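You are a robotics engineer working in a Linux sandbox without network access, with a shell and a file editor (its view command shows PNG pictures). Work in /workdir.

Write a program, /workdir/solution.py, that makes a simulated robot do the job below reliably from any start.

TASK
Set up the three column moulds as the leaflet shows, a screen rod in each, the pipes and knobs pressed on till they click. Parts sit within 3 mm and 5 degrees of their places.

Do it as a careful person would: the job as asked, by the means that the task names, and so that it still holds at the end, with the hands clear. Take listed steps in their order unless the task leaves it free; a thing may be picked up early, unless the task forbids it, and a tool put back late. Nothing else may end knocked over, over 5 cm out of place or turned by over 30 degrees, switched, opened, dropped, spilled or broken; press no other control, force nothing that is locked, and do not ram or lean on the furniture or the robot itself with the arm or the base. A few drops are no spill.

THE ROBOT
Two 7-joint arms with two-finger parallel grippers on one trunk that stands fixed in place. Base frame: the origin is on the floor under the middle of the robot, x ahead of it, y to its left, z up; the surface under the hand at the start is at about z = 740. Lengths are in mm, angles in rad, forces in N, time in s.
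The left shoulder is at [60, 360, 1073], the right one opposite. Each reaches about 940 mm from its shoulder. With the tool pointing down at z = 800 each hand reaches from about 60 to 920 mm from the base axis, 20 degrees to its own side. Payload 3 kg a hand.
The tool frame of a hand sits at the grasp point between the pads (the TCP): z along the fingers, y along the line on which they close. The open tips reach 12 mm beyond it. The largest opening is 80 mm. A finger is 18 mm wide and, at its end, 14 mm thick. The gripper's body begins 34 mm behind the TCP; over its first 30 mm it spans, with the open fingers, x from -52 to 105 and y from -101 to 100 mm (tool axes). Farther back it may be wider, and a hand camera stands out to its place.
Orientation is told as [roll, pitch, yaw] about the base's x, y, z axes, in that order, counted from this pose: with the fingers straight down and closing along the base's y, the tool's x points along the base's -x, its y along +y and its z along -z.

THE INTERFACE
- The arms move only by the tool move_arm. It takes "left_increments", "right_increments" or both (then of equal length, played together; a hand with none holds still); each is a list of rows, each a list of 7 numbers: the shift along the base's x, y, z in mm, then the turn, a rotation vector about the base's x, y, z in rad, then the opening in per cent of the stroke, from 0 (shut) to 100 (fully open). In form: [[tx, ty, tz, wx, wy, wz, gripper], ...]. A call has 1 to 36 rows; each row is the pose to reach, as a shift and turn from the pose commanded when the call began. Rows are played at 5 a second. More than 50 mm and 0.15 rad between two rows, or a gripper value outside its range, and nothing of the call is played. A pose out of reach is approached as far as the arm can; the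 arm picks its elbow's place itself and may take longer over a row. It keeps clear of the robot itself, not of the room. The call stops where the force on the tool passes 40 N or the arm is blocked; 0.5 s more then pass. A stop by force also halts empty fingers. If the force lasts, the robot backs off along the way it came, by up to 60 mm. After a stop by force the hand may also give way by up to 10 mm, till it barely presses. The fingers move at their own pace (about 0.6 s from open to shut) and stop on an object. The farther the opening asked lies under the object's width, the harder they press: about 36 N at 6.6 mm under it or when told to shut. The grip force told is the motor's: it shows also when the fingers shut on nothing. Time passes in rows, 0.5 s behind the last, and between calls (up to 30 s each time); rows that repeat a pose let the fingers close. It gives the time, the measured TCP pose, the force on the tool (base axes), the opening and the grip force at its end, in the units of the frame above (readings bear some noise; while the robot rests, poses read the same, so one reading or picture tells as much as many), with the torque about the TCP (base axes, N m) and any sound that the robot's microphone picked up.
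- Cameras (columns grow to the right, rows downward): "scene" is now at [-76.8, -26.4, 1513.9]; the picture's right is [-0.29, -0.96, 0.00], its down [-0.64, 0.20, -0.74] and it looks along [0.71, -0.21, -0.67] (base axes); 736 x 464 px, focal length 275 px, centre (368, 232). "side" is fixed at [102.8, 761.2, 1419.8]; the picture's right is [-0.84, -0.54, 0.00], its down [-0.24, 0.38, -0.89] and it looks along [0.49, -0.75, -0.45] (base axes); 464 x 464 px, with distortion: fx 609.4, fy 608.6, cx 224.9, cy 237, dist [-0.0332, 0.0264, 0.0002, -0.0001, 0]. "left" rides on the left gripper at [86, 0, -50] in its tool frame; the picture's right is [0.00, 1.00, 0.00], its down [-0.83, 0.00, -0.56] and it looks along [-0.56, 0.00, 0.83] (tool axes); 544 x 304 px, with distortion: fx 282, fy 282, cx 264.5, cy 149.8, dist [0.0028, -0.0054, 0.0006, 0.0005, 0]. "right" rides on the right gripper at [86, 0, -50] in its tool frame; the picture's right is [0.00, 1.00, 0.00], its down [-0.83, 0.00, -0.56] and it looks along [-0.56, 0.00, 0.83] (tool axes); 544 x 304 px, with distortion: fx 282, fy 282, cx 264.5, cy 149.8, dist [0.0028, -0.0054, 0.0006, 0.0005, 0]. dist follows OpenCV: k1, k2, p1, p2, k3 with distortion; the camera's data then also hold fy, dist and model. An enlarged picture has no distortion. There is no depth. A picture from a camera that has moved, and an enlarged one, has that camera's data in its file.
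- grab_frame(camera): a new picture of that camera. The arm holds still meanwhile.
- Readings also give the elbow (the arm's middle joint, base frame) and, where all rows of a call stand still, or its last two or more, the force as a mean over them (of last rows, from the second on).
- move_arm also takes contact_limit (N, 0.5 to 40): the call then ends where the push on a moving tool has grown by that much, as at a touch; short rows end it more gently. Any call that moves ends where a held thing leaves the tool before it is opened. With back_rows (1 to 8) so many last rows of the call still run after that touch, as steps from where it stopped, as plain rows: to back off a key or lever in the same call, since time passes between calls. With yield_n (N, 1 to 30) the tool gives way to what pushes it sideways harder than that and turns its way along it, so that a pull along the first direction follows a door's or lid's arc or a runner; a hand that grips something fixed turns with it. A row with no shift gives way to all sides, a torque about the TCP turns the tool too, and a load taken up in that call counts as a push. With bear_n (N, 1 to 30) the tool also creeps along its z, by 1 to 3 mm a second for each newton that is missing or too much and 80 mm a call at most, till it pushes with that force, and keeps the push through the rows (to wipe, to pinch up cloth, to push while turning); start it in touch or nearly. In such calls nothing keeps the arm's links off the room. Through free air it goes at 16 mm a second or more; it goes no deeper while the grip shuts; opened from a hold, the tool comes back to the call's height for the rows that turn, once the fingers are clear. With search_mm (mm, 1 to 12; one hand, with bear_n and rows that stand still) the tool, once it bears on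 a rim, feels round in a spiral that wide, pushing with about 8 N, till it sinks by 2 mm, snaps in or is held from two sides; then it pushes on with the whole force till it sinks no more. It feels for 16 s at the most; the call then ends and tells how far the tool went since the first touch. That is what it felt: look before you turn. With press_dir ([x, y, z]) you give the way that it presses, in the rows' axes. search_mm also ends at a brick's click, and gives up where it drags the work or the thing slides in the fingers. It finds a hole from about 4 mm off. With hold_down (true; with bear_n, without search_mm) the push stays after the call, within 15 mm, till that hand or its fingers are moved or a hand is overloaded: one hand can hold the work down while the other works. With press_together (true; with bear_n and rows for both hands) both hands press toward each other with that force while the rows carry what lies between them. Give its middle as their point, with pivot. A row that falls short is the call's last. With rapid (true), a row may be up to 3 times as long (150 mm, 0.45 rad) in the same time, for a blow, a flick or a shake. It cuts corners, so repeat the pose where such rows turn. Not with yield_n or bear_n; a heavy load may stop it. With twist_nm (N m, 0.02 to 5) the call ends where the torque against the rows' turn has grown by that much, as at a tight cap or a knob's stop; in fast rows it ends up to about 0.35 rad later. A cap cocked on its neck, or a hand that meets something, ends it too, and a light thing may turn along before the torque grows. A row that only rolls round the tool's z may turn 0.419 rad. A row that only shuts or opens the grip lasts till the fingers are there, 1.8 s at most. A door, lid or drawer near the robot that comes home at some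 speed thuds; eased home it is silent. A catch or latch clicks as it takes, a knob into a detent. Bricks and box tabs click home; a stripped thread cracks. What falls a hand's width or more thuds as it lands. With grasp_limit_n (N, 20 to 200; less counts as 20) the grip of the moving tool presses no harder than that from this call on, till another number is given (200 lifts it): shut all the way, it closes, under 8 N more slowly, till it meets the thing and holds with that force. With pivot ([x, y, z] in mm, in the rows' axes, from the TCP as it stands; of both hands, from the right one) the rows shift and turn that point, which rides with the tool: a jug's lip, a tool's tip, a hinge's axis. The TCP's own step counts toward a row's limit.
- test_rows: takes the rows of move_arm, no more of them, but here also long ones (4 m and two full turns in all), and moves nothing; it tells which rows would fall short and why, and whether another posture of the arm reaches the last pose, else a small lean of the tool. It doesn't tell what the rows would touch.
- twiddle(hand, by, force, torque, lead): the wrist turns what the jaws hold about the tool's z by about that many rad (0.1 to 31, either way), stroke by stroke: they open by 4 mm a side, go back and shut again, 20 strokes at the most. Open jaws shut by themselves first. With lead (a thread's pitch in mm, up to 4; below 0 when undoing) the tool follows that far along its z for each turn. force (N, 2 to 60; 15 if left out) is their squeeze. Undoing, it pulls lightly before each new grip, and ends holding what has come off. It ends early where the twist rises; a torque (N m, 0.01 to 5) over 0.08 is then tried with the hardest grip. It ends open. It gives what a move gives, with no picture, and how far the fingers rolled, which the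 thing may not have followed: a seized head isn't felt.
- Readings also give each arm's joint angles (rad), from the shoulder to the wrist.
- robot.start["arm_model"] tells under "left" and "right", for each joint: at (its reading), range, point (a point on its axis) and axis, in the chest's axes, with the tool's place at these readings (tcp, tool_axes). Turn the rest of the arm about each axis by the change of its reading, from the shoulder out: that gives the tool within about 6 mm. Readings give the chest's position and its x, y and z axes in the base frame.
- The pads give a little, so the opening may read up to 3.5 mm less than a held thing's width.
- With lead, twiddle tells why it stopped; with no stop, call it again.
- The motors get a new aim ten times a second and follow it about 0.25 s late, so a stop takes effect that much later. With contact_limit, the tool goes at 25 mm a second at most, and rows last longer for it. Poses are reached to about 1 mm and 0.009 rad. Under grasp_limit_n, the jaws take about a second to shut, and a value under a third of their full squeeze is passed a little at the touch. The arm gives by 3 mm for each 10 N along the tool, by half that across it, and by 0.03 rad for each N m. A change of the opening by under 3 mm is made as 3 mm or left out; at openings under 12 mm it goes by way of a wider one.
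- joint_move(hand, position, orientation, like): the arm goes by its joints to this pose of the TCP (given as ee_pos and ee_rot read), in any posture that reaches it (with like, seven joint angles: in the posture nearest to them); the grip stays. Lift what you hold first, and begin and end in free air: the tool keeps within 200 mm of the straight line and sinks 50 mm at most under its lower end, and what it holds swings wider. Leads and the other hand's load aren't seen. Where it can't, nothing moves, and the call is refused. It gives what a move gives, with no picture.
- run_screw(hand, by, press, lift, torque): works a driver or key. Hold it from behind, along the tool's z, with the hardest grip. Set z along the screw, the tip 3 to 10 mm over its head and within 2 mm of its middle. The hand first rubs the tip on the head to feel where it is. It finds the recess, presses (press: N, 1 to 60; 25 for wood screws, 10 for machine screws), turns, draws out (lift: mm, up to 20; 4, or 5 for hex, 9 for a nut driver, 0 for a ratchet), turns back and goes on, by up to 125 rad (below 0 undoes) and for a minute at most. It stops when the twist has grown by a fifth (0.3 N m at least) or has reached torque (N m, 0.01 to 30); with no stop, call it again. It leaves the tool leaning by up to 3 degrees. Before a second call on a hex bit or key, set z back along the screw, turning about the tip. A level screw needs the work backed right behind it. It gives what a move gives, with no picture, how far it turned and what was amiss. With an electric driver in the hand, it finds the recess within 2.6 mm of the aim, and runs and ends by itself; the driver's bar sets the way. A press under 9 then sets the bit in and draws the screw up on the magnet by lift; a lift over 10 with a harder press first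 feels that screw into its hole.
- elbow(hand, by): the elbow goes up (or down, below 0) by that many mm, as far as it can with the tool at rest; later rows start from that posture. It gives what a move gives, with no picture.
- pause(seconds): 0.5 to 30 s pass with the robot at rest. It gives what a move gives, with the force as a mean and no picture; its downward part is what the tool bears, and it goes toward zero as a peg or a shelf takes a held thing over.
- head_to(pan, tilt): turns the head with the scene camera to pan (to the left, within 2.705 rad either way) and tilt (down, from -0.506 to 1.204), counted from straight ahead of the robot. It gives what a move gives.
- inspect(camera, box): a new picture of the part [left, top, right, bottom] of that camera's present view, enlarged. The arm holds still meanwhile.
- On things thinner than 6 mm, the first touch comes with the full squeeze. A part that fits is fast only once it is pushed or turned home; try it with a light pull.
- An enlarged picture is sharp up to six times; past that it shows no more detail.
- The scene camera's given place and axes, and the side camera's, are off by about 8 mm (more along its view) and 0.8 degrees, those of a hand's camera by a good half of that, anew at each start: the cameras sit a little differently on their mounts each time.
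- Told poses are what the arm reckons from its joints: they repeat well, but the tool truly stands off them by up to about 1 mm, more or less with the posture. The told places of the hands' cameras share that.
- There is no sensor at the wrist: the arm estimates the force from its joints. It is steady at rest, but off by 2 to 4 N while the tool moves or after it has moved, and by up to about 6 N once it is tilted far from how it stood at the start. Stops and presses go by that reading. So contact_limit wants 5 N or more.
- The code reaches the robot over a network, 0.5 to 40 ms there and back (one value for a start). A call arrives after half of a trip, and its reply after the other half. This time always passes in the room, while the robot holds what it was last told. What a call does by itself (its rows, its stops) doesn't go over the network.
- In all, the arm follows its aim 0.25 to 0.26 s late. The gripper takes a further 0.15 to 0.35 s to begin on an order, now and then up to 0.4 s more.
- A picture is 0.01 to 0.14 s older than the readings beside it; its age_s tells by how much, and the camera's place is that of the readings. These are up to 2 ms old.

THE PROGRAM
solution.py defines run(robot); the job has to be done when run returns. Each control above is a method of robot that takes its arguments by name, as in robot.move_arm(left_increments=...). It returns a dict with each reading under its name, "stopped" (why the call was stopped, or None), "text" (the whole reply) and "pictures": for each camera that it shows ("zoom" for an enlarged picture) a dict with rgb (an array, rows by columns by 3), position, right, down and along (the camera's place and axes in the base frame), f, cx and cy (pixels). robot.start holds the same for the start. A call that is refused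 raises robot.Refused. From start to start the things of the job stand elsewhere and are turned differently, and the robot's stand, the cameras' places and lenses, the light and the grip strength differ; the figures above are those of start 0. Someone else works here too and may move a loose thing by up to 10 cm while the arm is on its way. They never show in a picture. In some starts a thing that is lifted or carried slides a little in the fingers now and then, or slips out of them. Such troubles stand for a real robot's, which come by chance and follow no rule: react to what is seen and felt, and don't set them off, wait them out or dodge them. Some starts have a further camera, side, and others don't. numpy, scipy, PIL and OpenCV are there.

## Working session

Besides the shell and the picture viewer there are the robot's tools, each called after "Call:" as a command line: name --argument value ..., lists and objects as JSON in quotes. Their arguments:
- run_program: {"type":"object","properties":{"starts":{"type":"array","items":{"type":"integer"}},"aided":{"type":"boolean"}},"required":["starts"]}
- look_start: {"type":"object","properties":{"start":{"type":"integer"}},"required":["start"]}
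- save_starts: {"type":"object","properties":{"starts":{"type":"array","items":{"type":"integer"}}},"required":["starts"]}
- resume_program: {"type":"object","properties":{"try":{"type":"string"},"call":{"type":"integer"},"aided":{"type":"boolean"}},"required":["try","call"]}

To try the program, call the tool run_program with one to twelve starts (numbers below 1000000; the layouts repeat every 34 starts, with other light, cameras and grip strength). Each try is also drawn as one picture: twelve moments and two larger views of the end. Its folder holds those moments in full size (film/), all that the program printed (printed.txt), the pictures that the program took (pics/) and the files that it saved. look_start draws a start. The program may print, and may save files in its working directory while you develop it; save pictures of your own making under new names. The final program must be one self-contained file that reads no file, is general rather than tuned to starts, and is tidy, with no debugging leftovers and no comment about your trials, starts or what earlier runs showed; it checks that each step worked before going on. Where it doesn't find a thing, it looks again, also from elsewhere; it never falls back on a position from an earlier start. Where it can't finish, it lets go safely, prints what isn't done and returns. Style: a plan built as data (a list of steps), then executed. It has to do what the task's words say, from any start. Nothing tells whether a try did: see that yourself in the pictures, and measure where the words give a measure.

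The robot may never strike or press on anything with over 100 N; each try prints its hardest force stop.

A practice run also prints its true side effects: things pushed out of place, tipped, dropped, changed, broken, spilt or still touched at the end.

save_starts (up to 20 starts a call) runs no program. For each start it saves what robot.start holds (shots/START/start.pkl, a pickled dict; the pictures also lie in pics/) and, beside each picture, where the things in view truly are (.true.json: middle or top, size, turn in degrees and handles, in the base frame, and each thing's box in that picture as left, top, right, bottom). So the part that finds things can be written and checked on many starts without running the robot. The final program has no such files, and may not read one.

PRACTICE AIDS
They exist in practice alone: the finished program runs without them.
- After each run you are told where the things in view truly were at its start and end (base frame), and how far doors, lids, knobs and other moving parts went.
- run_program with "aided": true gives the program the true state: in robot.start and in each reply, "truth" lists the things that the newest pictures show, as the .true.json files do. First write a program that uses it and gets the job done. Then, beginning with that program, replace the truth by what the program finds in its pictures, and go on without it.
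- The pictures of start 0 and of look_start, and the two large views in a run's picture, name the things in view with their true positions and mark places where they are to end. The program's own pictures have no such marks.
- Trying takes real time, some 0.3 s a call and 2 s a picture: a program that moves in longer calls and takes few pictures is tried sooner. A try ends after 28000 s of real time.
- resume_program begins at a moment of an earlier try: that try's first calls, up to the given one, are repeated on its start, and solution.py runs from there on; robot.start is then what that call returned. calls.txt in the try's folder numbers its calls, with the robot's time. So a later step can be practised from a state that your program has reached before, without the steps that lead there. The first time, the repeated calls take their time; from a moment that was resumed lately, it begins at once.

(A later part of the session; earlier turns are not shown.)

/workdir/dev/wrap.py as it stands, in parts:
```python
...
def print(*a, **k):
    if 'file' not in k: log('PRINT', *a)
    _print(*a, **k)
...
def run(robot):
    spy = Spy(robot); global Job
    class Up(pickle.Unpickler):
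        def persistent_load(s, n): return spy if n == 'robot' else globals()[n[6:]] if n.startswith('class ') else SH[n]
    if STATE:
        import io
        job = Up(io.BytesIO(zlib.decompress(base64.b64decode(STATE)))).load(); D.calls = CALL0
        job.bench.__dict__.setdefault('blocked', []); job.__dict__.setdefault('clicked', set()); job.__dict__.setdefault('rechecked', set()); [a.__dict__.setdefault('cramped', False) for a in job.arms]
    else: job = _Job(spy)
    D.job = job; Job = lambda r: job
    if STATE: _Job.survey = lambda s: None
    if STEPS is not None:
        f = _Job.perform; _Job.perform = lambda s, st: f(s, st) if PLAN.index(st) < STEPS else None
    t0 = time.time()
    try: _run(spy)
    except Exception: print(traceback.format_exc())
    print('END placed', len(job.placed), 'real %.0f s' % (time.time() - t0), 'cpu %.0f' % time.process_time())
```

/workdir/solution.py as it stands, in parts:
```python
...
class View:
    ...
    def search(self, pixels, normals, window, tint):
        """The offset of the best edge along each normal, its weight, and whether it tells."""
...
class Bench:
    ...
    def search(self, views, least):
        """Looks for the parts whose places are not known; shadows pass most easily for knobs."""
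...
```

Call:
run_program --starts '[272,275,278,281,283,286,288,291,294,297,302,305]'

```text
start 272: the program ran to its end; ended at 611 s after 393 calls; force stops 0; side effects: none; picture: runs/053_start272/film.png
truly, at the start (base frame, mm): foot bung middle [619.0, 35.0, 757.0], turned -112.0 degrees; flower screen rod middle [631.0, -514.0, 811.0], turned -110.0 degrees; guide lid middle [641.0, -611.0, 750.0], turned -61.0 degrees; foot bung middle [737.0, -23.0, 757.0], turned -91.0 degrees; flower screen rod middle [727.0, -518.0, 811.0], turned -84.0 degrees; guide lid middle [754.0, -614.0, 750.0], turned -88.0 degrees; foot bung middle [885.0, 38.0, 757.0], turned -83.0 degrees; flower screen rod middle [814.0, -512.0, 811.0], turned -106.0 degrees; guide lid middle [830.0, -626.0, 750.0], turned -91.0 degrees; pipe yoke middle [692.0, -325.0, 745.0], turned -85.0 degrees; mould pipe middle [641.0, -87.0, 795.0], turned 27.0 degrees; pull knob middle [608.0, -211.0, 751.0], turned 18.0 degrees; mould pipe middle [727.0, -110.0, 795.0], turned 2.0 degrees; pull knob middle [598.0, -280.0, 751.0], turned -6.0 degrees; mould pipe middle [847.0, -107.0, 795.0], turned 19.0 degrees; pull knob middle [612.0, -373.0, 751.0], turned -5.0 degrees
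truly, at the end (base frame, mm): foot bung middle [826.0, -231.0, 765.0], turned -124.0 degrees; flower screen rod middle [826.0, -230.0, 853.0], turned -89.0 degrees; guide lid middle [825.0, -389.0, 882.0], turned -20.0 degrees; foot bung middle [825.0, -311.0, 765.0], turned -89.0 degrees; flower screen rod middle [825.0, -310.0, 853.0], turned -61.0 degrees; guide lid middle [827.0, -231.0, 882.0], turned -49.0 degrees; foot bung middle [825.0, -389.0, 765.0], turned -32.0 degrees; flower screen rod middle [825.0, -389.0, 853.0], turned -61.0 degrees; guide lid middle [825.0, -310.0, 882.0], turned -42.0 degrees; pipe yoke middle [825.0, -309.0, 835.0], turned -90.0 degrees; mould pipe middle [825.0, -311.0, 825.0], turned 62.0 degrees; pull knob middle [825.0, -310.0, 923.0], turned -17.0 degrees; mould pipe middle [826.0, -231.0, 825.0], turned 37.0 degrees; pull knob middle [825.0, -389.0, 923.0], turned -13.0 degrees; mould pipe middle [825.0, -389.0, 825.0], turned 22.0 degrees; pull knob middle [826.0, -230.0, 923.0], turned 5.0 degrees
Trying again, as the pipe left the fingers.
Trying again, as the yoke left the fingers.
Trying again, as a part is not where it was.

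start 275: the program ran to its end; ended at 551 s after 359 calls; force stops 0; side effects: none; picture: runs/053_start275/film.png
truly, at the start (base frame, mm): foot bung middle [621.0, 18.0, 757.0], turned -122.0 degrees; flower screen rod middle [639.0, -537.0, 811.0], turned -75.0 degrees; guide lid middle [637.0, -656.0, 750.0], turned -93.0 degrees; foot bung middle [731.0, -13.0, 757.0], turned -92.0 degrees; flower screen rod middle [635.0, -460.0, 811.0], turned -82.0 degrees; guide lid middle [726.0, -616.0, 750.0], turned -77.0 degrees; foot bung middle [859.0, -7.0, 757.0], turned -108.0 degrees; flower screen rod middle [807.0, -536.0, 811.0], turned -116.0 degrees; guide lid middle [825.0, -623.0, 750.0], turned -81.0 degrees; pipe yoke middle [736.0, -308.0, 745.0], turned -89.0 degrees; mould pipe middle [627.0, -83.0, 795.0], turned -9.0 degrees; pull knob middle [670.0, -193.0, 751.0], turned -5.0 degrees; mould pipe middle [737.0, -108.0, 795.0], turned 27.0 degrees; pull knob middle [591.0, -214.0, 751.0], turned -3.0 degrees; mould pipe middle [840.0, -121.0, 795.0], turned 5.0 degrees; pull knob middle [639.0, -369.0, 751.0], turned -23.0 degrees
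truly, at the end (base frame, mm): foot bung middle [825.0, -231.0, 765.0], turned -138.0 degrees; flower screen rod middle [825.0, -310.0, 853.0], turned -29.0 degrees; guide lid middle [825.0, -389.0, 882.0], turned -42.0 degrees; foot bung middle [825.0, -310.0, 765.0], turned -117.0 degrees; flower screen rod middle [824.0, -389.0, 853.0], turned -74.0 degrees; guide lid middle [825.0, -310.0, 882.0], turned -84.0 degrees; foot bung middle [825.0, -390.0, 765.0], turned -70.0 degrees; flower screen rod middle [824.0, -231.0, 853.0], turned -102.0 degrees; guide lid middle [824.0, -231.0, 882.0], turned -82.0 degrees; pipe yoke middle [825.0, -311.0, 835.0], turned -90.0 degrees; mould pipe middle [825.0, -231.0, 825.0], turned 24.0 degrees; pull knob middle [824.0, -389.0, 923.0], turned -19.0 degrees; mould pipe middle [825.0, -310.0, 825.0], turned 93.0 degrees; pull knob middle [824.0, -231.0, 923.0], turned -9.0 degrees; mould pipe middle [825.0, -390.0, 825.0], turned 21.0 degrees; pull knob middle [825.0, -310.0, 923.0], turned -15.0 degrees

start 278: the program ran to its end; ended at 620 s after 388 calls; force stops 0; side effects: none; picture: runs/053_start278/film.png
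truly, at the start (base frame, mm): foot bung middle [614.0, 10.0, 757.0], turned -59.0 degrees; flower screen rod middle [637.0, -464.0, 811.0], turned -85.0 degrees; guide lid middle [659.0, -673.0, 750.0], turned -91.0 degrees; foot bung middle [745.0, 3.0, 757.0], turned -105.0 degrees; flower screen rod middle [737.0, -536.0, 811.0], turned -90.0 degrees; guide lid middle [634.0, -588.0, 750.0], turned -83.0 degrees; foot bung middle [866.0, -14.0, 757.0], turned -69.0 degrees; flower screen rod middle [815.0, -489.0, 811.0], turned -116.0 degrees; guide lid middle [814.0, -651.0, 750.0], turned -90.0 degrees; pipe yoke middle [714.0, -339.0, 745.0], turned -87.0 degrees; mould pipe middle [650.0, -75.0, 795.0], turned 9.0 degrees; pull knob middle [643.0, -233.0, 751.0], turned 32.0 degrees; mould pipe middle [727.0, -111.0, 795.0], turned 2.0 degrees; pull knob middle [630.0, -293.0, 751.0], turned 20.0 degrees; mould pipe middle [860.0, -113.0, 795.0], turned 27.0 degrees; pull knob middle [602.0, -347.0, 751.0], turned -5.0 degrees
truly, at the end (base frame, mm): foot bung middle [825.0, -231.0, 765.0], turned -6.0 degrees; flower screen rod middle [824.0, -311.0, 853.0], turned -71.0 degrees; guide lid middle [825.0, -389.0, 882.0], turned -48.0 degrees; foot bung middle [825.0, -311.0, 765.0], turned 18.0 degrees; flower screen rod middle [824.0, -231.0, 853.0], turned -67.0 degrees; guide lid middle [824.0, -311.0, 882.0], turned -115.0 degrees; foot bung middle [825.0, -389.0, 765.0], turned -150.0 degrees; flower screen rod middle [825.0, -389.0, 853.0], turned 177.0 degrees; guide lid middle [825.0, -231.0, 882.0], turned -29.0 degrees; pipe yoke middle [825.0, -310.0, 835.0], turned -90.0 degrees; mould pipe middle [825.0, -311.0, 825.0], turned 39.0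 degrees; pull knob middle [824.0, -311.0, 923.0], turned -9.0 degrees; mould pipe middle [825.0, -231.0, 825.0], turned 52.0 degrees; pull knob middle [825.0, -389.0, 923.0], turned 12.0 degrees; mould pipe middle [825.0, -389.0, 825.0], turned 52.0 degrees; pull knob middle [824.0, -231.0, 923.0], turned -28.0 degrees
Trying again, as the bung left the fingers.

start 281: the program ran to its end; ended at 573 s after 362 calls; force stops 0; side effects: none; picture: runs/053_start281/film.png
truly, at the start (base frame, mm): foot bung middle [627.0, 11.0, 757.0], turned -76.0 degrees; flower screen rod middle [625.0, -507.0, 811.0], turned -83.0 degrees; guide lid middle [642.0, -613.0, 750.0], turned -92.0 degrees; foot bung middle [744.0, -12.0, 757.0], turned -98.0 degrees; flower screen rod middle [708.0, -518.0, 811.0], turned -100.0 degrees; guide lid middle [727.0, -610.0, 750.0], turned -76.0 degrees; foot bung middle [836.0, 18.0, 757.0], turned -111.0 degrees; flower screen rod middle [794.0, -520.0, 811.0], turned -99.0 degrees; guide lid middle [824.0, -603.0, 750.0], turned -92.0 degrees; pipe yoke middle [724.0, -318.0, 745.0], turned -83.0 degrees; mould pipe middle [649.0, -72.0, 795.0], turned 2.0 degrees; pull knob middle [595.0, -235.0, 751.0], turned -5.0 degrees; mould pipe middle [745.0, -106.0, 795.0], turned -5.0 degrees; pull knob middle [641.0, -221.0, 751.0], turned 19.0 degrees; mould pipe middle [816.0, -122.0, 795.0], turned 3.0 degrees; pull knob middle [588.0, -334.0, 751.0], turned -28.0 degrees
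truly, at the end (base frame, mm): foot bung middle [825.0, -231.0, 765.0], turned 46.0 degrees; flower screen rod middle [824.0, -231.0, 853.0], turned -60.0 degrees; guide lid middle [824.0, -389.0, 882.0], turned -144.0 degrees; foot bung middle [825.0, -310.0, 765.0], turned 70.0 degrees; flower screen rod middle [823.0, -311.0, 853.0], turned -83.0 degrees; guide lid middle [824.0, -310.0, 882.0], turned -76.0 degrees; foot bung middle [825.0, -389.0, 765.0], turned 138.0 degrees; flower screen rod middle [824.0, -389.0, 853.0], turned -123.0 degrees; guide lid middle [825.0, -231.0, 882.0], turned -18.0 degrees; pipe yoke middle [825.0, -310.0, 835.0], turned -90.0 degrees; mould pipe middle [825.0, -231.0, 825.0], turned 37.0 degrees; pull knob middle [823.0, -311.0, 923.0], turned -17.0 degrees; mould pipe middle [825.0, -310.0, 825.0], turned 55.0 degrees; pull knob middle [825.0, -231.0, 923.0], turned 14.0 degrees; mould pipe middle [825.0, -389.0, 825.0], turned -11.0 degrees; pull knob middle [824.0, -389.0, 923.0], turned -25.0 degrees

start 283: the program ran to its end; ended at 578 s after 392 calls; force stops 0; side effects: none; picture: runs/053_start283/film.png
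truly, at the start (base frame, mm): foot bung middle [636.0, 33.0, 757.0], turned -92.0 degrees; flower screen rod middle [612.0, -456.0, 811.0], turned -69.0 degrees; guide lid middle [654.0, -614.0, 750.0], turned -90.0 degrees; foot bung middle [738.0, -11.0, 757.0], turned -93.0 degrees; flower screen rod middle [716.0, -515.0, 811.0], turned -100.0 degrees; guide lid middle [731.0, -635.0, 750.0], turned -94.0 degrees; foot bung middle [869.0, -6.0, 757.0], turned -109.0 degrees; flower screen rod middle [846.0, -482.0, 811.0], turned -109.0 degrees; guide lid middle [817.0, -659.0, 750.0], turned -107.0 degrees; pipe yoke middle [739.0, -312.0, 745.0], turned -80.0 degrees; mould pipe middle [595.0, -133.0, 795.0], turned -1.0 degrees; pull knob middle [609.0, -233.0, 751.0], turned -16.0 degrees; mould pipe middle [670.0, -107.0, 795.0], turned 16.0 degrees; pull knob middle [653.0, -240.0, 751.0], turned -1.0 degrees; mould pipe middle [882.0, -104.0, 795.0], turned 3.0 degrees; pull knob middle [645.0, -363.0, 751.0], turned -21.0 degrees
truly, at the end (base frame, mm): foot bung middle [824.0, -230.0, 765.0], turned -102.0 degrees; flower screen rod middle [824.0, -230.0, 853.0], turned -53.0 degrees; guide lid middle [825.0, -311.0, 882.0], turned -90.0 degrees; foot bung middle [824.0, -310.0, 765.0], turned -152.0 degrees; flower screen rod middle [824.0, -311.0, 853.0], turned -84.0 degrees; guide lid middle [825.0, -230.0, 882.0], turned -45.0 degrees; foot bung middle [824.0, -391.0, 765.0], turned -104.0 degrees; flower screen rod middle [823.0, -391.0, 853.0], turned -51.0 degrees; guide lid middle [824.0, -390.0, 882.0], turned -120.0 degrees; pipe yoke middle [825.0, -309.0, 835.0], turned -90.0 degrees; mould pipe middle [824.0, -310.0, 825.0],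 turned 34.0 degrees; pull knob middle [824.0, -311.0, 923.0], turned -2.0 degrees; mould pipe middle [824.0, -230.0, 825.0], turned 42.0 degrees; pull knob middle [823.0, -391.0, 923.0], turned -16.0 degrees; mould pipe middle [824.0, -391.0, 825.0], turned 36.0 degrees; pull knob middle [824.0, -230.0, 923.0], turned -12.0 degrees
Trying again, as the lid left the fingers.
Trying again, as the lid left the fingers.

start 286: the program ran to its end; ended at 552 s after 369 calls; force stops 0; side effects: none; picture: runs/053_start286/film.png
truly, at the start (base frame, mm): foot bung middle [604.0, -1.0, 757.0], turned -91.0 degrees; flower screen rod middle [634.0, -522.0, 811.0], turned -98.0 degrees; guide lid middle [615.0, -607.0, 750.0], turned -64.0 degrees; foot bung middle [714.0, -24.0, 757.0], turned -82.0 degrees; flower screen rod middle [735.0, -520.0, 811.0], turned -90.0 degrees; guide lid middle [735.0, -603.0, 750.0], turned -114.0 degrees; foot bung middle [869.0, 22.0, 757.0], turned -63.0 degrees; flower screen rod middle [820.0, -483.0, 811.0], turned -113.0 degrees; guide lid middle [824.0, -630.0, 750.0], turned -68.0 degrees; pipe yoke middle [703.0, -337.0, 745.0], turned -101.0 degrees; mould pipe middle [601.0, -150.0, 795.0], turned 6.0 degrees; pull knob middle [611.0, -229.0, 751.0], turned -12.0 degrees; mould pipe middle [692.0, -127.0, 795.0], turned -5.0 degrees; pull knob middle [582.0, -314.0, 751.0], turned -7.0 degrees; mould pipe middle [840.0, -114.0, 795.0], turned 6.0 degrees; pull knob middle [595.0, -437.0, 751.0], turned -25.0 degrees
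truly, at the end (base frame, mm): foot bung middle [825.0, -230.0, 765.0], turned -90.0 degrees; flower screen rod middle [824.0, -230.0, 853.0], turned -75.0 degrees; guide lid middle [825.0, -389.0, 882.0], turned -117.0 degrees; foot bung middle [825.0, -310.0, 765.0], turned -160.0 degrees; flower screen rod middle [824.0, -310.0, 853.0], turned -74.0 degrees; guide lid middle [825.0, -310.0, 882.0], turned -112.0 degrees; foot bung middle [825.0, -390.0, 765.0], turned -160.0 degrees; flower screen rod middle [825.0, -389.0, 853.0], turned -23.0 degrees; guide lid middle [824.0, -230.0, 882.0], turned -54.0 degrees; pipe yoke middle [824.0, -311.0, 835.0], turned -90.0 degrees; mould pipe middle [825.0, -310.0, 825.0], turned 46.0 degrees; pull knob middle [824.0, -230.0, 923.0], turned -20.0 degrees; mould pipe middle [825.0, -230.0, 825.0], turned 26.0 degrees; pull knob middle [825.0, -389.0, 923.0], turned -14.0 degrees; mould pipe middle [825.0, -390.0, 825.0], turned 17.0 degrees; pull knob middle [824.0, -310.0, 923.0], turned -13.0 degrees

start 288: the program ran to its end; ended at 436 s after 268 calls; force stops 0; side effects: none; picture: runs/053_start288/film.png
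truly, at the start (base frame, mm): foot bung middle [655.0, 12.0, 757.0], turned -71.0 degrees; flower screen rod middle [626.0, -460.0, 811.0], turned -110.0 degrees; guide lid middle [637.0, -630.0, 750.0], turned -107.0 degrees; foot bung middle [736.0, 25.0, 757.0], turned -92.0 degrees; flower screen rod middle [689.0, -527.0, 811.0], turned -93.0 degrees; guide lid middle [747.0, -600.0, 750.0], turned -97.0 degrees; foot bung middle [874.0, -1.0, 757.0], turned -104.0 degrees; flower screen rod middle [857.0, -520.0, 811.0], turned -92.0 degrees; guide lid middle [852.0, -611.0, 750.0], turned -104.0 degrees; pipe yoke middle [740.0, -321.0, 745.0], turned -84.0 degrees; mould pipe middle [621.0, -72.0, 795.0], turned -8.0 degrees; pull knob middle [598.0, -263.0, 751.0], turned 21.0 degrees; mould pipe middle [712.0, -103.0, 795.0], turned 18.0 degrees; pull knob middle [663.0, -329.0, 751.0], turned -15.0 degrees; mould pipe middle [804.0, -105.0, 795.0], turned -30.0 degrees; pull knob middle [594.0, -335.0, 751.0], turned -24.0 degrees
truly, at the end (base frame, mm): foot bung middle [825.0, -310.0, 765.0], turned 40.0 degrees; flower screen rod middle [626.0, -460.0, 811.0], turned -110.0 degrees; guide lid middle [637.0, -630.0, 750.0], turned -107.0 degrees; foot bung middle [826.0, -231.0, 765.0], turned -120.0 degrees; flower screen rod middle [689.0, -527.0, 811.0], turned -93.0 degrees; guide lid middle [747.0, -600.0, 750.0], turned -97.0 degrees; foot bung middle [825.0, -389.0, 765.0], turned -136.0 degrees; flower screen rod middle [857.0, -520.0, 811.0], turned -92.0 degrees; guide lid middle [852.0, -611.0, 750.0], turned -104.0 degrees; pipe yoke middle [778.0, -311.0, 770.0], turned -90.0 degrees; mould pipe middle [825.0, -310.0, 825.0],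 turned 27.0 degrees; pull knob middle [598.0, -263.0, 751.0], turned 21.0 degrees; mould pipe middle [826.0, -231.0, 825.0], turned 52.0 degrees; pull knob middle [663.0, -329.0, 751.0], turned -15.0 degrees; mould pipe middle [825.0, -389.0, 825.0], turned -57.0 degrees; pull knob middle [594.0, -335.0, 751.0], turned -24.0 degrees
Trying again, as the yoke left the fingers.
Trying again, as no yoke was found within reach.
Giving up, as no yoke was found within reach.
Not done: the yoke at +0 mm along the base.
Not done: the rod at +80 mm along the base.
Not done: the rod at +0 mm along the base.
Not done: the rod at -80 mm along the base.
Not done: the lid at +80 mm along the base.
Not done: the lid at +0 mm along the base.
Not done: the lid at -80 mm along the base.
Not done: the knob at +80 mm along the base.
Not done: the knob at +0 mm along the base.
Not done: the knob at -80 mm along the base.

start 291: the program ran to its end; ended at 595 s after 387 calls; force stops 0; side effects: none; picture: runs/053_start291/film.png
truly, at the start (base frame, mm): foot bung middle [617.0, 26.0, 757.0], turned -62.0 degrees; flower screen rod middle [624.0, -449.0, 811.0], turned -93.0 degrees; guide lid middle [641.0, -595.0, 750.0], turned -98.0 degrees; foot bung middle [716.0, 10.0, 757.0], turned -59.0 degrees; flower screen rod middle [750.0, -525.0, 811.0], turned -113.0 degrees; guide lid middle [730.0, -609.0, 750.0], turned -102.0 degrees; foot bung middle [861.0, 11.0, 757.0], turned -117.0 degrees; flower screen rod middle [841.0, -511.0, 811.0], turned -83.0 degrees; guide lid middle [837.0, -658.0, 750.0], turned -69.0 degrees; pipe yoke middle [702.0, -338.0, 745.0], turned -90.0 degrees; mould pipe middle [619.0, -141.0, 795.0], turned -22.0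 degrees; pull knob middle [621.0, -262.0, 751.0], turned 13.0 degrees; mould pipe middle [701.0, -113.0, 795.0], turned -1.0 degrees; pull knob middle [592.0, -221.0, 751.0], turned 6.0 degrees; mould pipe middle [773.0, -80.0, 795.0], turned 2.0 degrees; pull knob middle [608.0, -350.0, 751.0], turned 14.0 degrees
truly, at the end (base frame, mm): foot bung middle [825.0, -230.0, 765.0], turned -48.0 degrees; flower screen rod middle [825.0, -230.0, 853.0], turned -78.0 degrees; guide lid middle [825.0, -390.0, 882.0], turned -156.0 degrees; foot bung middle [825.0, -310.0, 765.0], turned 50.0 degrees; flower screen rod middle [825.0, -309.0, 853.0], turned -114.0 degrees; guide lid middle [824.0, -230.0, 882.0], turned -95.0 degrees; foot bung middle [825.0, -391.0, 765.0], turned 108.0 degrees; flower screen rod middle [824.0, -390.0, 853.0], turned -55.0 degrees; guide lid middle [826.0, -309.0, 882.0], turned -8.0 degrees; pipe yoke middle [825.0, -310.0, 835.0], turned -90.0 degrees; mould pipe middle [825.0, -391.0, 825.0], turned -76.0 degrees; pull knob middle [825.0, -309.0, 923.0], turned 63.0 degrees; mould pipe middle [825.0, -230.0, 825.0], turned 39.0 degrees; pull knob middle [824.0, -390.0, 923.0], turned -31.0 degrees; mould pipe middle [825.0, -310.0, 825.0], turned -25.0 degrees; pull knob middle [825.0, -230.0, 923.0], turned 22.0 degrees
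Trying again, as the yoke left the fingers.

start 294: the program ran to its end; ended at 579 s after 376 calls; force stops 0; side effects: none; picture: runs/053_start294/film.png
truly, at the start (base frame, mm): foot bung middle [621.0, -26.0, 757.0], turned -99.0 degrees; flower screen rod middle [627.0, -487.0, 811.0], turned -100.0 degrees; guide lid middle [640.0, -639.0, 750.0], turned -64.0 degrees; foot bung middle [743.0, 7.0, 757.0], turned -89.0 degrees; flower screen rod middle [718.0, -544.0, 811.0], turned -85.0 degrees; guide lid middle [745.0, -650.0, 750.0], turned -122.0 degrees; foot bung middle [870.0, 40.0, 757.0], turned -102.0 degrees; flower screen rod middle [834.0, -558.0, 811.0], turned -62.0 degrees; guide lid middle [872.0, -651.0, 750.0], turned -70.0 degrees; pipe yoke middle [741.0, -316.0, 745.0], turned -82.0 degrees; mould pipe middle [615.0, -147.0, 795.0], turned 2.0 degrees; pull knob middle [594.0, -204.0, 751.0], turned 27.0 degrees; mould pipe middle [742.0, -125.0, 795.0], turned -1.0 degrees; pull knob middle [662.0, -429.0, 751.0], turned -3.0 degrees; mould pipe middle [855.0, -80.0, 795.0], turned 15.0 degrees; pull knob middle [614.0, -410.0, 751.0], turned -4.0 degrees
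truly, at the end (base frame, mm): foot bung middle [825.0, -231.0, 765.0], turned 116.0 degrees; flower screen rod middle [824.0, -231.0, 853.0], turned -76.0 degrees; guide lid middle [825.0, -231.0, 882.0], turned -62.0 degrees; foot bung middle [825.0, -311.0, 765.0], turned -116.0 degrees; flower screen rod middle [825.0, -311.0, 853.0], turned -70.0 degrees; guide lid middle [825.0, -311.0, 882.0], turned -85.0 degrees; foot bung middle [825.0, -391.0, 765.0], turned -119.0 degrees; flower screen rod middle [824.0, -391.0, 853.0], turned -47.0 degrees; guide lid middle [824.0, -390.0, 882.0], turned -94.0 degrees; pipe yoke middle [825.0, -311.0, 835.0], turned -90.0 degrees; mould pipe middle [825.0, -231.0, 825.0], turned 33.0 degrees; pull knob middle [824.0, -231.0, 923.0], turned 21.0 degrees; mould pipe middle [825.0, -391.0, 825.0], turned -65.0 degrees; pull knob middle [825.0, -311.0, 923.0], turned 11.0 degrees; mould pipe middle [825.0, -311.0, 825.0], turned -80.0 degrees; pull knob middle [824.0, -391.0, 923.0], turned -5.0 degrees

start 297: the program ran to its end; ended at 574 s after 371 calls; force stops 0; side effects: none; picture: runs/053_start297/film.png
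truly, at the start (base frame, mm): foot bung middle [605.0, -20.0, 757.0], turned -89.0 degrees; flower screen rod middle [635.0, -455.0, 811.0], turned -97.0 degrees; guide lid middle [621.0, -605.0, 750.0], turned -90.0 degrees; foot bung middle [711.0, -25.0, 757.0], turned -103.0 degrees; flower screen rod middle [765.0, -535.0, 811.0], turned -103.0 degrees; guide lid middle [732.0, -632.0, 750.0], turned -67.0 degrees; foot bung middle [801.0, 8.0, 757.0], turned -72.0 degrees; flower screen rod middle [830.0, -485.0, 811.0], turned -88.0 degrees; guide lid middle [896.0, -652.0, 750.0], turned -78.0 degrees; pipe yoke middle [723.0, -339.0, 745.0], turned -83.0 degrees; mould pipe middle [651.0, -117.0, 795.0], turned 30.0 degrees; pull knob middle [633.0, -233.0, 751.0], turned 19.0 degrees; mould pipe middle [750.0, -115.0, 795.0], turned -7.0 degrees; pull knob middle [588.0, -298.0, 751.0], turned -3.0 degrees; mould pipe middle [874.0, -119.0, 795.0], turned -20.0 degrees; pull knob middle [632.0, -296.0, 751.0], turned -21.0 degrees
truly, at the end (base frame, mm): foot bung middle [824.0, -231.0, 765.0], turned 34.0 degrees; flower screen rod middle [824.0, -231.0, 853.0], turned -83.0 degrees; guide lid middle [825.0, -309.0, 882.0], turned -105.0 degrees; foot bung middle [825.0, -310.0, 765.0], turned 1.0 degrees; flower screen rod middle [824.0, -309.0, 853.0], turned -101.0 degrees; guide lid middle [824.0, -230.0, 882.0], turned -51.0 degrees; foot bung middle [825.0, -389.0, 765.0], turned -77.0 degrees; flower screen rod middle [824.0, -389.0, 853.0], turned -11.0 degrees; guide lid middle [825.0, -389.0, 882.0], turned -173.0 degrees; pipe yoke middle [825.0, -310.0, 835.0], turned -90.0 degrees; mould pipe middle [824.0, -231.0, 825.0], turned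 59.0 degrees; pull knob middle [824.0, -309.0, 923.0], turned -24.0 degrees; mould pipe middle [825.0, -310.0, 825.0], turned 60.0 degrees; pull knob middle [824.0, -231.0, 923.0], turned -1.0 degrees; mould pipe middle [825.0, -389.0, 825.0], turned 17.0 degrees; pull knob middle [824.0, -389.0, 923.0], turned -29.0 degrees
Trying again, as the yoke left the fingers.

start 302: the program ran to its end; ended at 508 s after 333 calls; force stops 0; side effects: none; picture: runs/053_start302/film.png
truly, at the start (base frame, mm): foot bung middle [609.0, 8.0, 757.0], turned -113.0 degrees; flower screen rod middle [605.0, -437.0, 811.0], turned -82.0 degrees; guide lid middle [638.0, -661.0, 750.0], turned -102.0 degrees; foot bung middle [738.0, -12.0, 757.0], turned -91.0 degrees; flower screen rod middle [705.0, -541.0, 811.0], turned -99.0 degrees; guide lid middle [742.0, -614.0, 750.0], turned -83.0 degrees; foot bung middle [842.0, 5.0, 757.0], turned -84.0 degrees; flower screen rod middle [816.0, -488.0, 811.0], turned -60.0 degrees; guide lid middle [820.0, -608.0, 750.0], turned -96.0 degrees; pipe yoke middle [729.0, -297.0, 745.0], turned -78.0 degrees; mould pipe middle [616.0, -175.0, 795.0], turned 1.0 degrees; pull knob middle [615.0, -262.0, 751.0], turned 20.0 degrees; mould pipe middle [674.0, -105.0, 795.0], turned -18.0 degrees; pull knob middle [620.0, -316.0, 751.0], turned 27.0 degrees; mould pipe middle [875.0, -81.0, 795.0], turned 28.0 degrees; pull knob middle [617.0, -365.0, 751.0], turned 11.0 degrees
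truly, at the end (base frame, mm): foot bung middle [825.0, -231.0, 765.0], turned -155.0 degrees; flower screen rod middle [824.0, -231.0, 853.0], turned -67.0 degrees; guide lid middle [824.0, -390.0, 882.0], turned -50.0 degrees; foot bung middle [825.0, -310.0, 765.0], turned -150.0 degrees; flower screen rod middle [824.0, -310.0, 853.0], turned -75.0 degrees; guide lid middle [825.0, -310.0, 882.0], turned -105.0 degrees; foot bung middle [825.0, -390.0, 765.0], turned -129.0 degrees; flower screen rod middle [824.0, -390.0, 853.0], turned -136.0 degrees; guide lid middle [825.0, -231.0, 882.0], turned -49.0 degrees; pipe yoke middle [825.0, -310.0, 835.0], turned -90.0 degrees; mould pipe middle [825.0, -310.0, 825.0], turned 42.0 degrees; pull knob middle [824.0, -390.0, 923.0], turned 13.0 degrees; mould pipe middle [825.0, -231.0, 825.0], turned 3.0 degrees; pull knob middle [824.0, -310.0, 923.0], turned 66.0 degrees; mould pipe middle [825.0, -390.0, 825.0], turned 53.0 degrees; pull knob middle [824.0, -231.0, 923.0], turned -49.0 degrees

start 305: the program ran to its end; ended at 527 s after 355 calls; force stops 0; side effects: none; picture: runs/053_start305/film.png
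truly, at the start (base frame, mm): foot bung middle [625.0, 0.0, 757.0], turned -86.0 degrees; flower screen rod middle [617.0, -483.0, 811.0], turned -116.0 degrees; guide lid middle [726.0, -699.0, 750.0], turned -70.0 degrees; foot bung middle [707.0, 28.0, 757.0], turned -88.0 degrees; flower screen rod middle [738.0, -490.0, 811.0], turned -91.0 degrees; guide lid middle [743.0, -608.0, 750.0], turned -84.0 degrees; foot bung middle [846.0, -17.0, 757.0], turned -102.0 degrees; flower screen rod middle [813.0, -487.0, 811.0], turned -99.0 degrees; guide lid middle [839.0, -634.0, 750.0], turned -77.0 degrees; pipe yoke middle [698.0, -301.0, 745.0], turned -90.0 degrees; mould pipe middle [606.0, -177.0, 795.0], turned -17.0 degrees; pull knob middle [614.0, -263.0, 751.0], turned 30.0 degrees; mould pipe middle [736.0, -93.0, 795.0], turned 31.0 degrees; pull knob middle [606.0, -325.0, 751.0], turned -15.0 degrees; mould pipe middle [849.0, -129.0, 795.0], turned 18.0 degrees; pull knob middle [588.0, -380.0, 751.0], turned 12.0 degrees
truly, at the end (base frame, mm): foot bung middle [825.0, -231.0, 765.0], turned -56.0 degrees; flower screen rod middle [824.0, -232.0, 853.0], turned -100.0 degrees; guide lid middle [825.0, -390.0, 882.0], turned -46.0 degrees; foot bung middle [824.0, -310.0, 765.0], turned -125.0 degrees; flower screen rod middle [823.0, -310.0, 853.0], turned -85.0 degrees; guide lid middle [825.0, -231.0, 882.0], turned -81.0 degrees; foot bung middle [824.0, -390.0, 765.0], turned 136.0 degrees; flower screen rod middle [824.0, -390.0, 853.0], turned -167.0 degrees; guide lid middle [824.0, -310.0, 882.0], turned -20.0 degrees; pipe yoke middle [825.0, -310.0, 835.0], turned -90.0 degrees; mould pipe middle [824.0, -390.0, 825.0], turned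 -77.0 degrees; pull knob middle [824.0, -232.0, 923.0], turned -9.0 degrees; mould pipe middle [824.0, -310.0, 825.0], turned 68.0 degrees; pull knob middle [823.0, -310.0, 923.0], turned -57.0 degrees; mould pipe middle [825.0, -231.0, 825.0], turned 41.0 degrees; pull knob middle [824.0, -390.0, 923.0], turned 9.0 degrees
```

View /workdir/runs/053_start288/film.png

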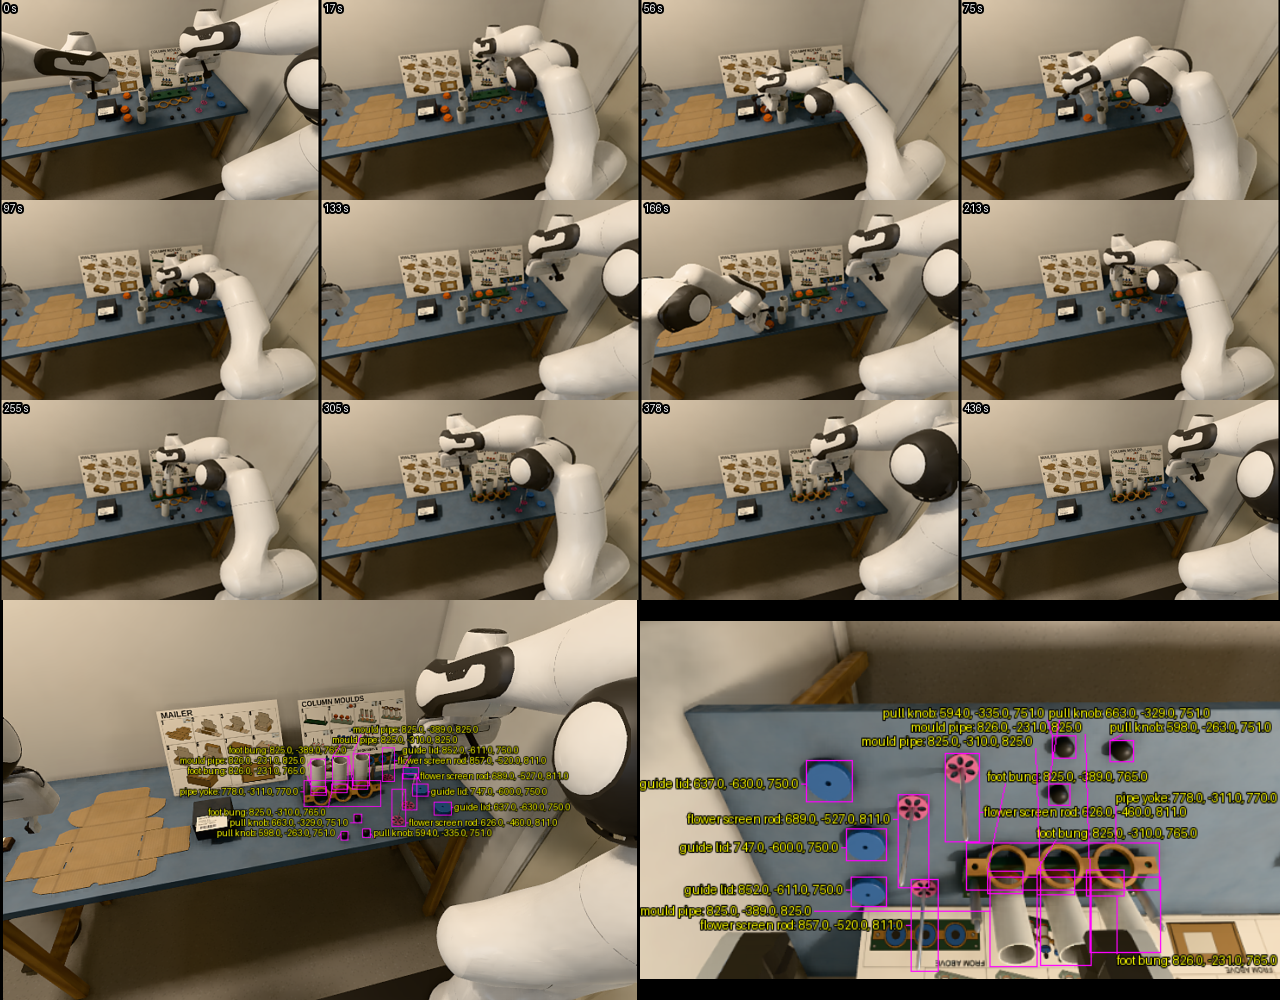

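```bash
cd /workdir; ls runs/053_start288 runs/053_start288/film; ls runs/053_start288/pics | grep png | tr '\n' ' '; sed -n 185,268p runs/053_start288/calls.txt | tr '\n' ';'
```

```text
runs/053_start288:
calls.txt
film
film.png
pics
printed.txt
solution.py

runs/053_start288/film:
00_0s.png
01_17s.png
02_56s.png
03_75s.png
04_97s.png
05_133s.png
06_166s.png
07_213s.png
08_255s.png
09_305s.png
10_378s.png
11_436s.png
000_left.png 000_right.png 000_scene.png 000_side.png 005_right.png 007_zoom.png 010_zoom.png 012_zoom.png 015_zoom.png 017_right.png 020_right.png 022_right.png 024_right.png 027_right.png 029_right.png 032_right.png 034_right.png 041_zoom.png 050_zoom.png 053_right.png 055_right.png 062_zoom.png 071_zoom.png 074_right.png 076_right.png 082_zoom.png 092_left.png 094_left.png 097_left.png 099_left.png 106_zoom.png 116_right.png 118_right.png 124_zoom.png 132_zoom.png 135_right.png 137_right.png 143_zoom.png 157_zoom.png 159_right.png 161_right.png 167_zoom.png 182_zoom.png 184_right.png 186_right.png 192_zoom.png 206_zoom.png 209_right.png 211_right.png 217_right.png 219_right.png 222_right.png 224_right.png 226_right.png 228_right.png 231_right.png 233_right.png 235_right.png 237_right.png 239_right.png 242_right.png 244_right.png 246_zoom.png 248_zoom.png 250_zoom.png 252_right.png 255_right.png 257_right.png 259_right.png 261_right.png 263_right.png 265_right.png 270_right.png 272_right.png 274_right.png 276_right.png 278_right.png 280_right.png 283_right.png 285_right.png 287_right.png 289_right.png 291_right.png 293_right.png 295_right.png 298_zoom.png 300_zoom.png 302_zoom.png 185 294.6 s move_arm;186 296.4 s move_arm;187 298.6 s move_arm;188 298.6 s grab_frame;189 301.6 s move_arm;190 301.6 s grab_frame;191 304.5 s move_arm;192 304.5 s grab_frame;193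 309.3 s move_arm;194 309.3 s grab_frame;195 312.9 s move_arm;196 312.9 s grab_frame;197 318.0 s move_arm;198 318.0 s grab_frame;199 321.0 s move_arm;200 321.0 s grab_frame;201 323.5 s move_arm;202 323.5 s grab_frame;203 329.2 s move_arm;204 329.2 s grab_frame;205 333.1 s move_arm;206 333.1 s grab_frame;207 335.7 s move_arm;208 335.7 s grab_frame;209 339.2 s move_arm;210 339.2 s grab_frame;211 342.3 s move_arm;212 342.3 s grab_frame;213 345.6 s move_arm;214 345.6 s inspect;215 347.7 s move_arm;216 347.7 s inspect;217 349.9 s move_arm;218 349.9 s inspect;219 356.8 s move_arm;220 356.8 s grab_frame;221 358.6 s move_arm;222 358.6 s grab_frame;223 362.0 s move_arm;224 362.0 s grab_frame;225 364.5 s move_arm;226 364.5 s grab_frame;227 366.7 s move_arm;228 366.7 s grab_frame;229 368.8 s move_arm;230 368.8 s grab_frame;231 371.0 s move_arm;232 371.0 s grab_frame;233 375.0 s move_arm;234 376.6 s joint_move;235 378.1 s move_arm;236 378.1 s grab_frame;237 381.2 s move_arm;238 381.2 s grab_frame;239 384.0 s move_arm;240 384.0 s grab_frame;241 389.0 s move_arm;242 389.0 s grab_frame;243 392.0 s move_arm;244 392.0 s grab_frame;245 397.3 s move_arm;246 397.3 s grab_frame;247 400.3 s move_arm;248 400.3 s grab_frame;249 402.6 s move_arm;250 402.7 s grab_frame;251 407.4 s move_arm;252 407.4 s grab_frame;253 411.2 s move_arm;254 411.3 s grab_frame;255 413.9 s move_arm;256 413.9 s grab_frame;257 416.8 s move_arm;258 416.8 s grab_frame;259 419.8 s move_arm;260 419.8 s grab_frame;261 423.0 s move_arm;262 423.0 s inspect;263 425.2 s move_arm;264 425.2 s inspect;265 427.3 s move_arm;266 427.3 s inspect;267 433.7 s move_arm;268 435.5 s joint_move;
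```

```bash
cd /workdir; python - <<'E'
import glob,re,collections
car=collections.Counter(); sl=collections.Counter()
for f in sorted(glob.glob('runs/*/log.txt')):
    src=open(f.replace('log.txt','solution.py')).read()
    if 'STATE=None' not in src or not src.rstrip().endswith("time.process_time())"): continue
    L=open(f).read().split('\n'); last=None
    for i,l in enumerate(L):
        m=re.search(r'fetch (\w+) (\w+) .* lean (\S+) hold (\d+)',l)
        if m: last=(m[2],m[4]); fl=l
        if '   held' in l and last: car[last]+=1; hl=l
        if 'PRINT' in l and 'left the fingers' in l:
            sl[last]+=1; print(f[5:-8],last,'dt',int(l.split()[1])-int(hl.split()[1]),'calls',int(l.split()[0])-int(hl.split()[0]),re.sub(r'\s+',' ',L[i-1])[10:110])
for k in sorted(car): print(k,car[k],sl[k])
E
for d in runs/032_* runs/043_* runs/053_*; do grep -H "left the" $d/printed.txt; done
```

```text
010_start2 ('bung', '44') dt 3 calls 1 GRIP F [-1.7 1.7 0.7] tcp [835.5 -90.5 936.2] w 13.3
010_start2 ('bung', '44') dt 3 calls 1 INT Trying again, as the bung left the fingers.
012_start1 ('bung', '44') dt 3 calls 1 RIP F [1.2 0.8 0.2] tcp [747. -38.2 935.6] w 0.0
012_start1 ('lid', '56') dt 1 calls 1 OGRIP F [-0.4 -1.4 0.7] tcp [ 840.3 -606. 828.4] w 0.2
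012_start10 ('bung', '44') dt 2 calls 1 GRIP F [2.8 0.4 3.6] tcp [597.5 30.8 924.3] w 0.0
012_start10 ('pipe', '50') dt 1 calls 1 OGRIP F [ 2.8 -0.6 1.1] tcp [610.1 -97.6 908.6] w 37.7
012_start2 ('bung', '44') dt 2 calls 1 GRIP F [ 1.1 0.9 -0.5] tcp [838.4 -2.5 889.6] w 0.0
022_start44 ('bung', '44') dt 7 calls 4 RIP F [-1.1 -0.4 0.8] foot [-0.26 -0.4 19.99] tilt 8 w 27.3
022_start49 ('lid', '56') dt 3 calls 1 OGRIP F [0.8 0.1 0.9] tcp [ 669.2 -526. 952.13] w 11.7
022_start50 ('pipe', '50') dt 2 calls 1 OGRIP F [-1.1 -0.5 -0.4] tcp [ 712.3 -102.9 917.8] w 39.6
024_start38 ('lid', '56') dt 2 calls 1 OGRIP F [-2.5 1.2 -0.4] tcp [ 745.25 -649.59 832.44] w 0.0
027_start45 ('bung', '44') dt 2 calls 1 RIP F [-0.3 1.2 -1.3] tcp [634.3 33.2 874. ] w 13.3
027_start45 ('pipe', '50') dt 2 calls 1 OGRIP F [-0.2 -0.9 -1.1] tcp [ 593.2 -132. 938.5] w 39.2
027_start45 ('lid', '56') dt 1 calls 1 OGRIP F [ 0.2 1.1 -1.6] tcp [ 651.9 -614. 840.8] w 13.7
027_start46 ('bung', '44') dt 3 calls 1 GRIP F [-0.7 -0.5 -1.7] tcp [833.9 -55.3 937.1] w 26.6
027_start46 ('rod', '6') dt 12 calls 7 OGRIP F [-2.1 1.9 0.6] foot [ 0.31 -0.38 29.85] tilt 9 w 0.0
027_start68 ('bung', '44') dt 2 calls 1 GRIP F [-0.3 -2.2 -2. ] tcp [882.6 37.2 850.5] w 2.9
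031_start75 ('pipe', '50') dt 1 calls 1 OGRIP F [4.4 1.4 2.3] tcp [714.9 -99.33 894.13] w 0.0
031_start75 ('lid', '56') dt 2 calls 1 OGRIP F [ 3. 1.9 -0.1] tcp [ 755.1 -653.43 841.83] w 0.0
031_start76 ('lid', '56') dt 2 calls 1 OGRIP F [0.3 1.1 0.6] tcp [ 821.1 -585.87 832. ] w 0.0
033_start27 ('bung', '44') dt 2 calls 1 RIP F [-0.4 -0.3 -1.5] tcp [742.45 19.8 916.99] w 0.0 aim [742.45 19.8 916.99] q [ 0.65 0.97 -0.26 0
041_start139 ('pipe', '50') dt 3 calls 1 OGRIP F [ 0.2 -0.9 -0.9] tcp [ 736.7 -108.8 972.6] w 12.2 aim [ 736.7 -108.8 972.6] q [ 0.17 0.65 0.
041_start27 ('yoke', '31') dt 5 calls 1 OGRIP F [1.6 0.1 0.4] tcp [ 672.25 -248.6 786.79] w 19.5 aim [ 672.25 -248.6 786.79] q [ 0.22 0.66 -
042_start103 ('lid', '56') dt 1 calls 1 OGRIP F [-0.2 -0.4 0.1] tcp [ 658.9 -615.5 831. ] w 7.5 aim [ 658.9 -615.5 831. ] q [-0.41 0.58 0. 2
042_start126 ('yoke', '66') dt 2 calls 1 OGRIP F [ 0.2 0.5 -1.3] tcp [ 673.8 -160.6 882.5] w 53.6 aim [ 673.8 -160.6 882.5] q [-0.18 0.6 0.54
042_start181 ('bung', '44') dt 4 calls 1 RIP F [-0.7 -0.6 1.2] tcp [ 789.4 -192.5 933.9] w 0.0 aim [ 789.4 -192.5 933.9] q [-0.02 0.81 0.37 1
044_start33 ('yoke', '31') dt 1 calls 1 OGRIP F [-1.2 0.8 0.5] tcp [ 697.4 -340.1 853.1] w 0.0 aim [ 697.4 -340.1 853.1] q [ 0. 0.56 0.03 1.
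052_start136 ('lid', '56') dt 2 calls 1 OGRIP F [ 0. -0.6 -1.1] tcp [ 754. -613.17 894.1 ] w 0.0 aim [ 754. -613.17 894.1 ] q [-0.43 0.67 0.
('bung', '44') 381 11
('bung', '56') 7 0
('knob', '23') 262 0
('lid', '56') 273 8
('pipe', '50') 317 5
('rod', '6') 272 1
('yoke', '31') 88 2
('yoke', '66') 93 1
runs/032_start20/printed.txt:Trying again, as the lid left the fingers.
runs/032_start21/printed.txt:Trying again, as the bung left the fingers.
runs/032_start22/printed.txt:Trying again, as the bung left the fingers.
runs/032_start22/printed.txt:Trying again, as the pipe left the fingers.
runs/032_start23/printed.txt:Trying again, as the lid left the fingers.
runs/032_start27/printed.txt:Trying again, as the pipe left the fingers.
runs/043_start246/printed.txt:Trying again, as the yoke left the fingers.
runs/043_start246/printed.txt:Trying again, as the lid left the fingers.
runs/043_start31/printed.txt:Trying again, as the yoke left the fingers.
runs/053_start272/printed.txt:Trying again, as the pipe left the fingers.
runs/053_start272/printed.txt:Trying again, as the yoke left the fingers.
runs/053_start278/printed.txt:Trying again, as the bung left the fingers.
runs/053_start283/printed.txt:Trying again, as the lid left the fingers.
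runs/053_start283/printed.txt:Trying again, as the lid left the fingers.
runs/053_start288/printed.txt:Trying again, as the yoke left the fingers.
runs/053_start291/printed.txt:Trying again, as the yoke left the fingers.
runs/053_start297/printed.txt:Trying again, as the yoke left the fingers.
```

```bash
cd /workdir; sed -n 176,188p runs/053_start288/calls.txt; python - <<'E'
import cv2,numpy as np
d='runs/053_start288/pics/'
ims=[cv2.rotate(cv2.resize(cv2.imread(d+n+'.png'),(653,365)),cv2.ROTATE_180) for n in ['209_right','211_right','217_right','219_right','246_zoom','250_zoom']]
cv2.imwrite('/tmp/a.png',np.vstack([np.hstack(ims[i:i+2]) for i in (0,2,4)]))
E
```

```text
176 282.9 s move_arm
177 284.2 s move_arm
178 284.2 s inspect
179 287.9 s move_arm
180 287.9 s grab_frame
181 290.1 s move_arm
182 290.2 s grab_frame
183 291.1 s move_arm
184 293.1 s move_arm
185 294.6 s move_arm
186 296.4 s move_arm
187 298.6 s move_arm
188 298.6 s grab_frame
```

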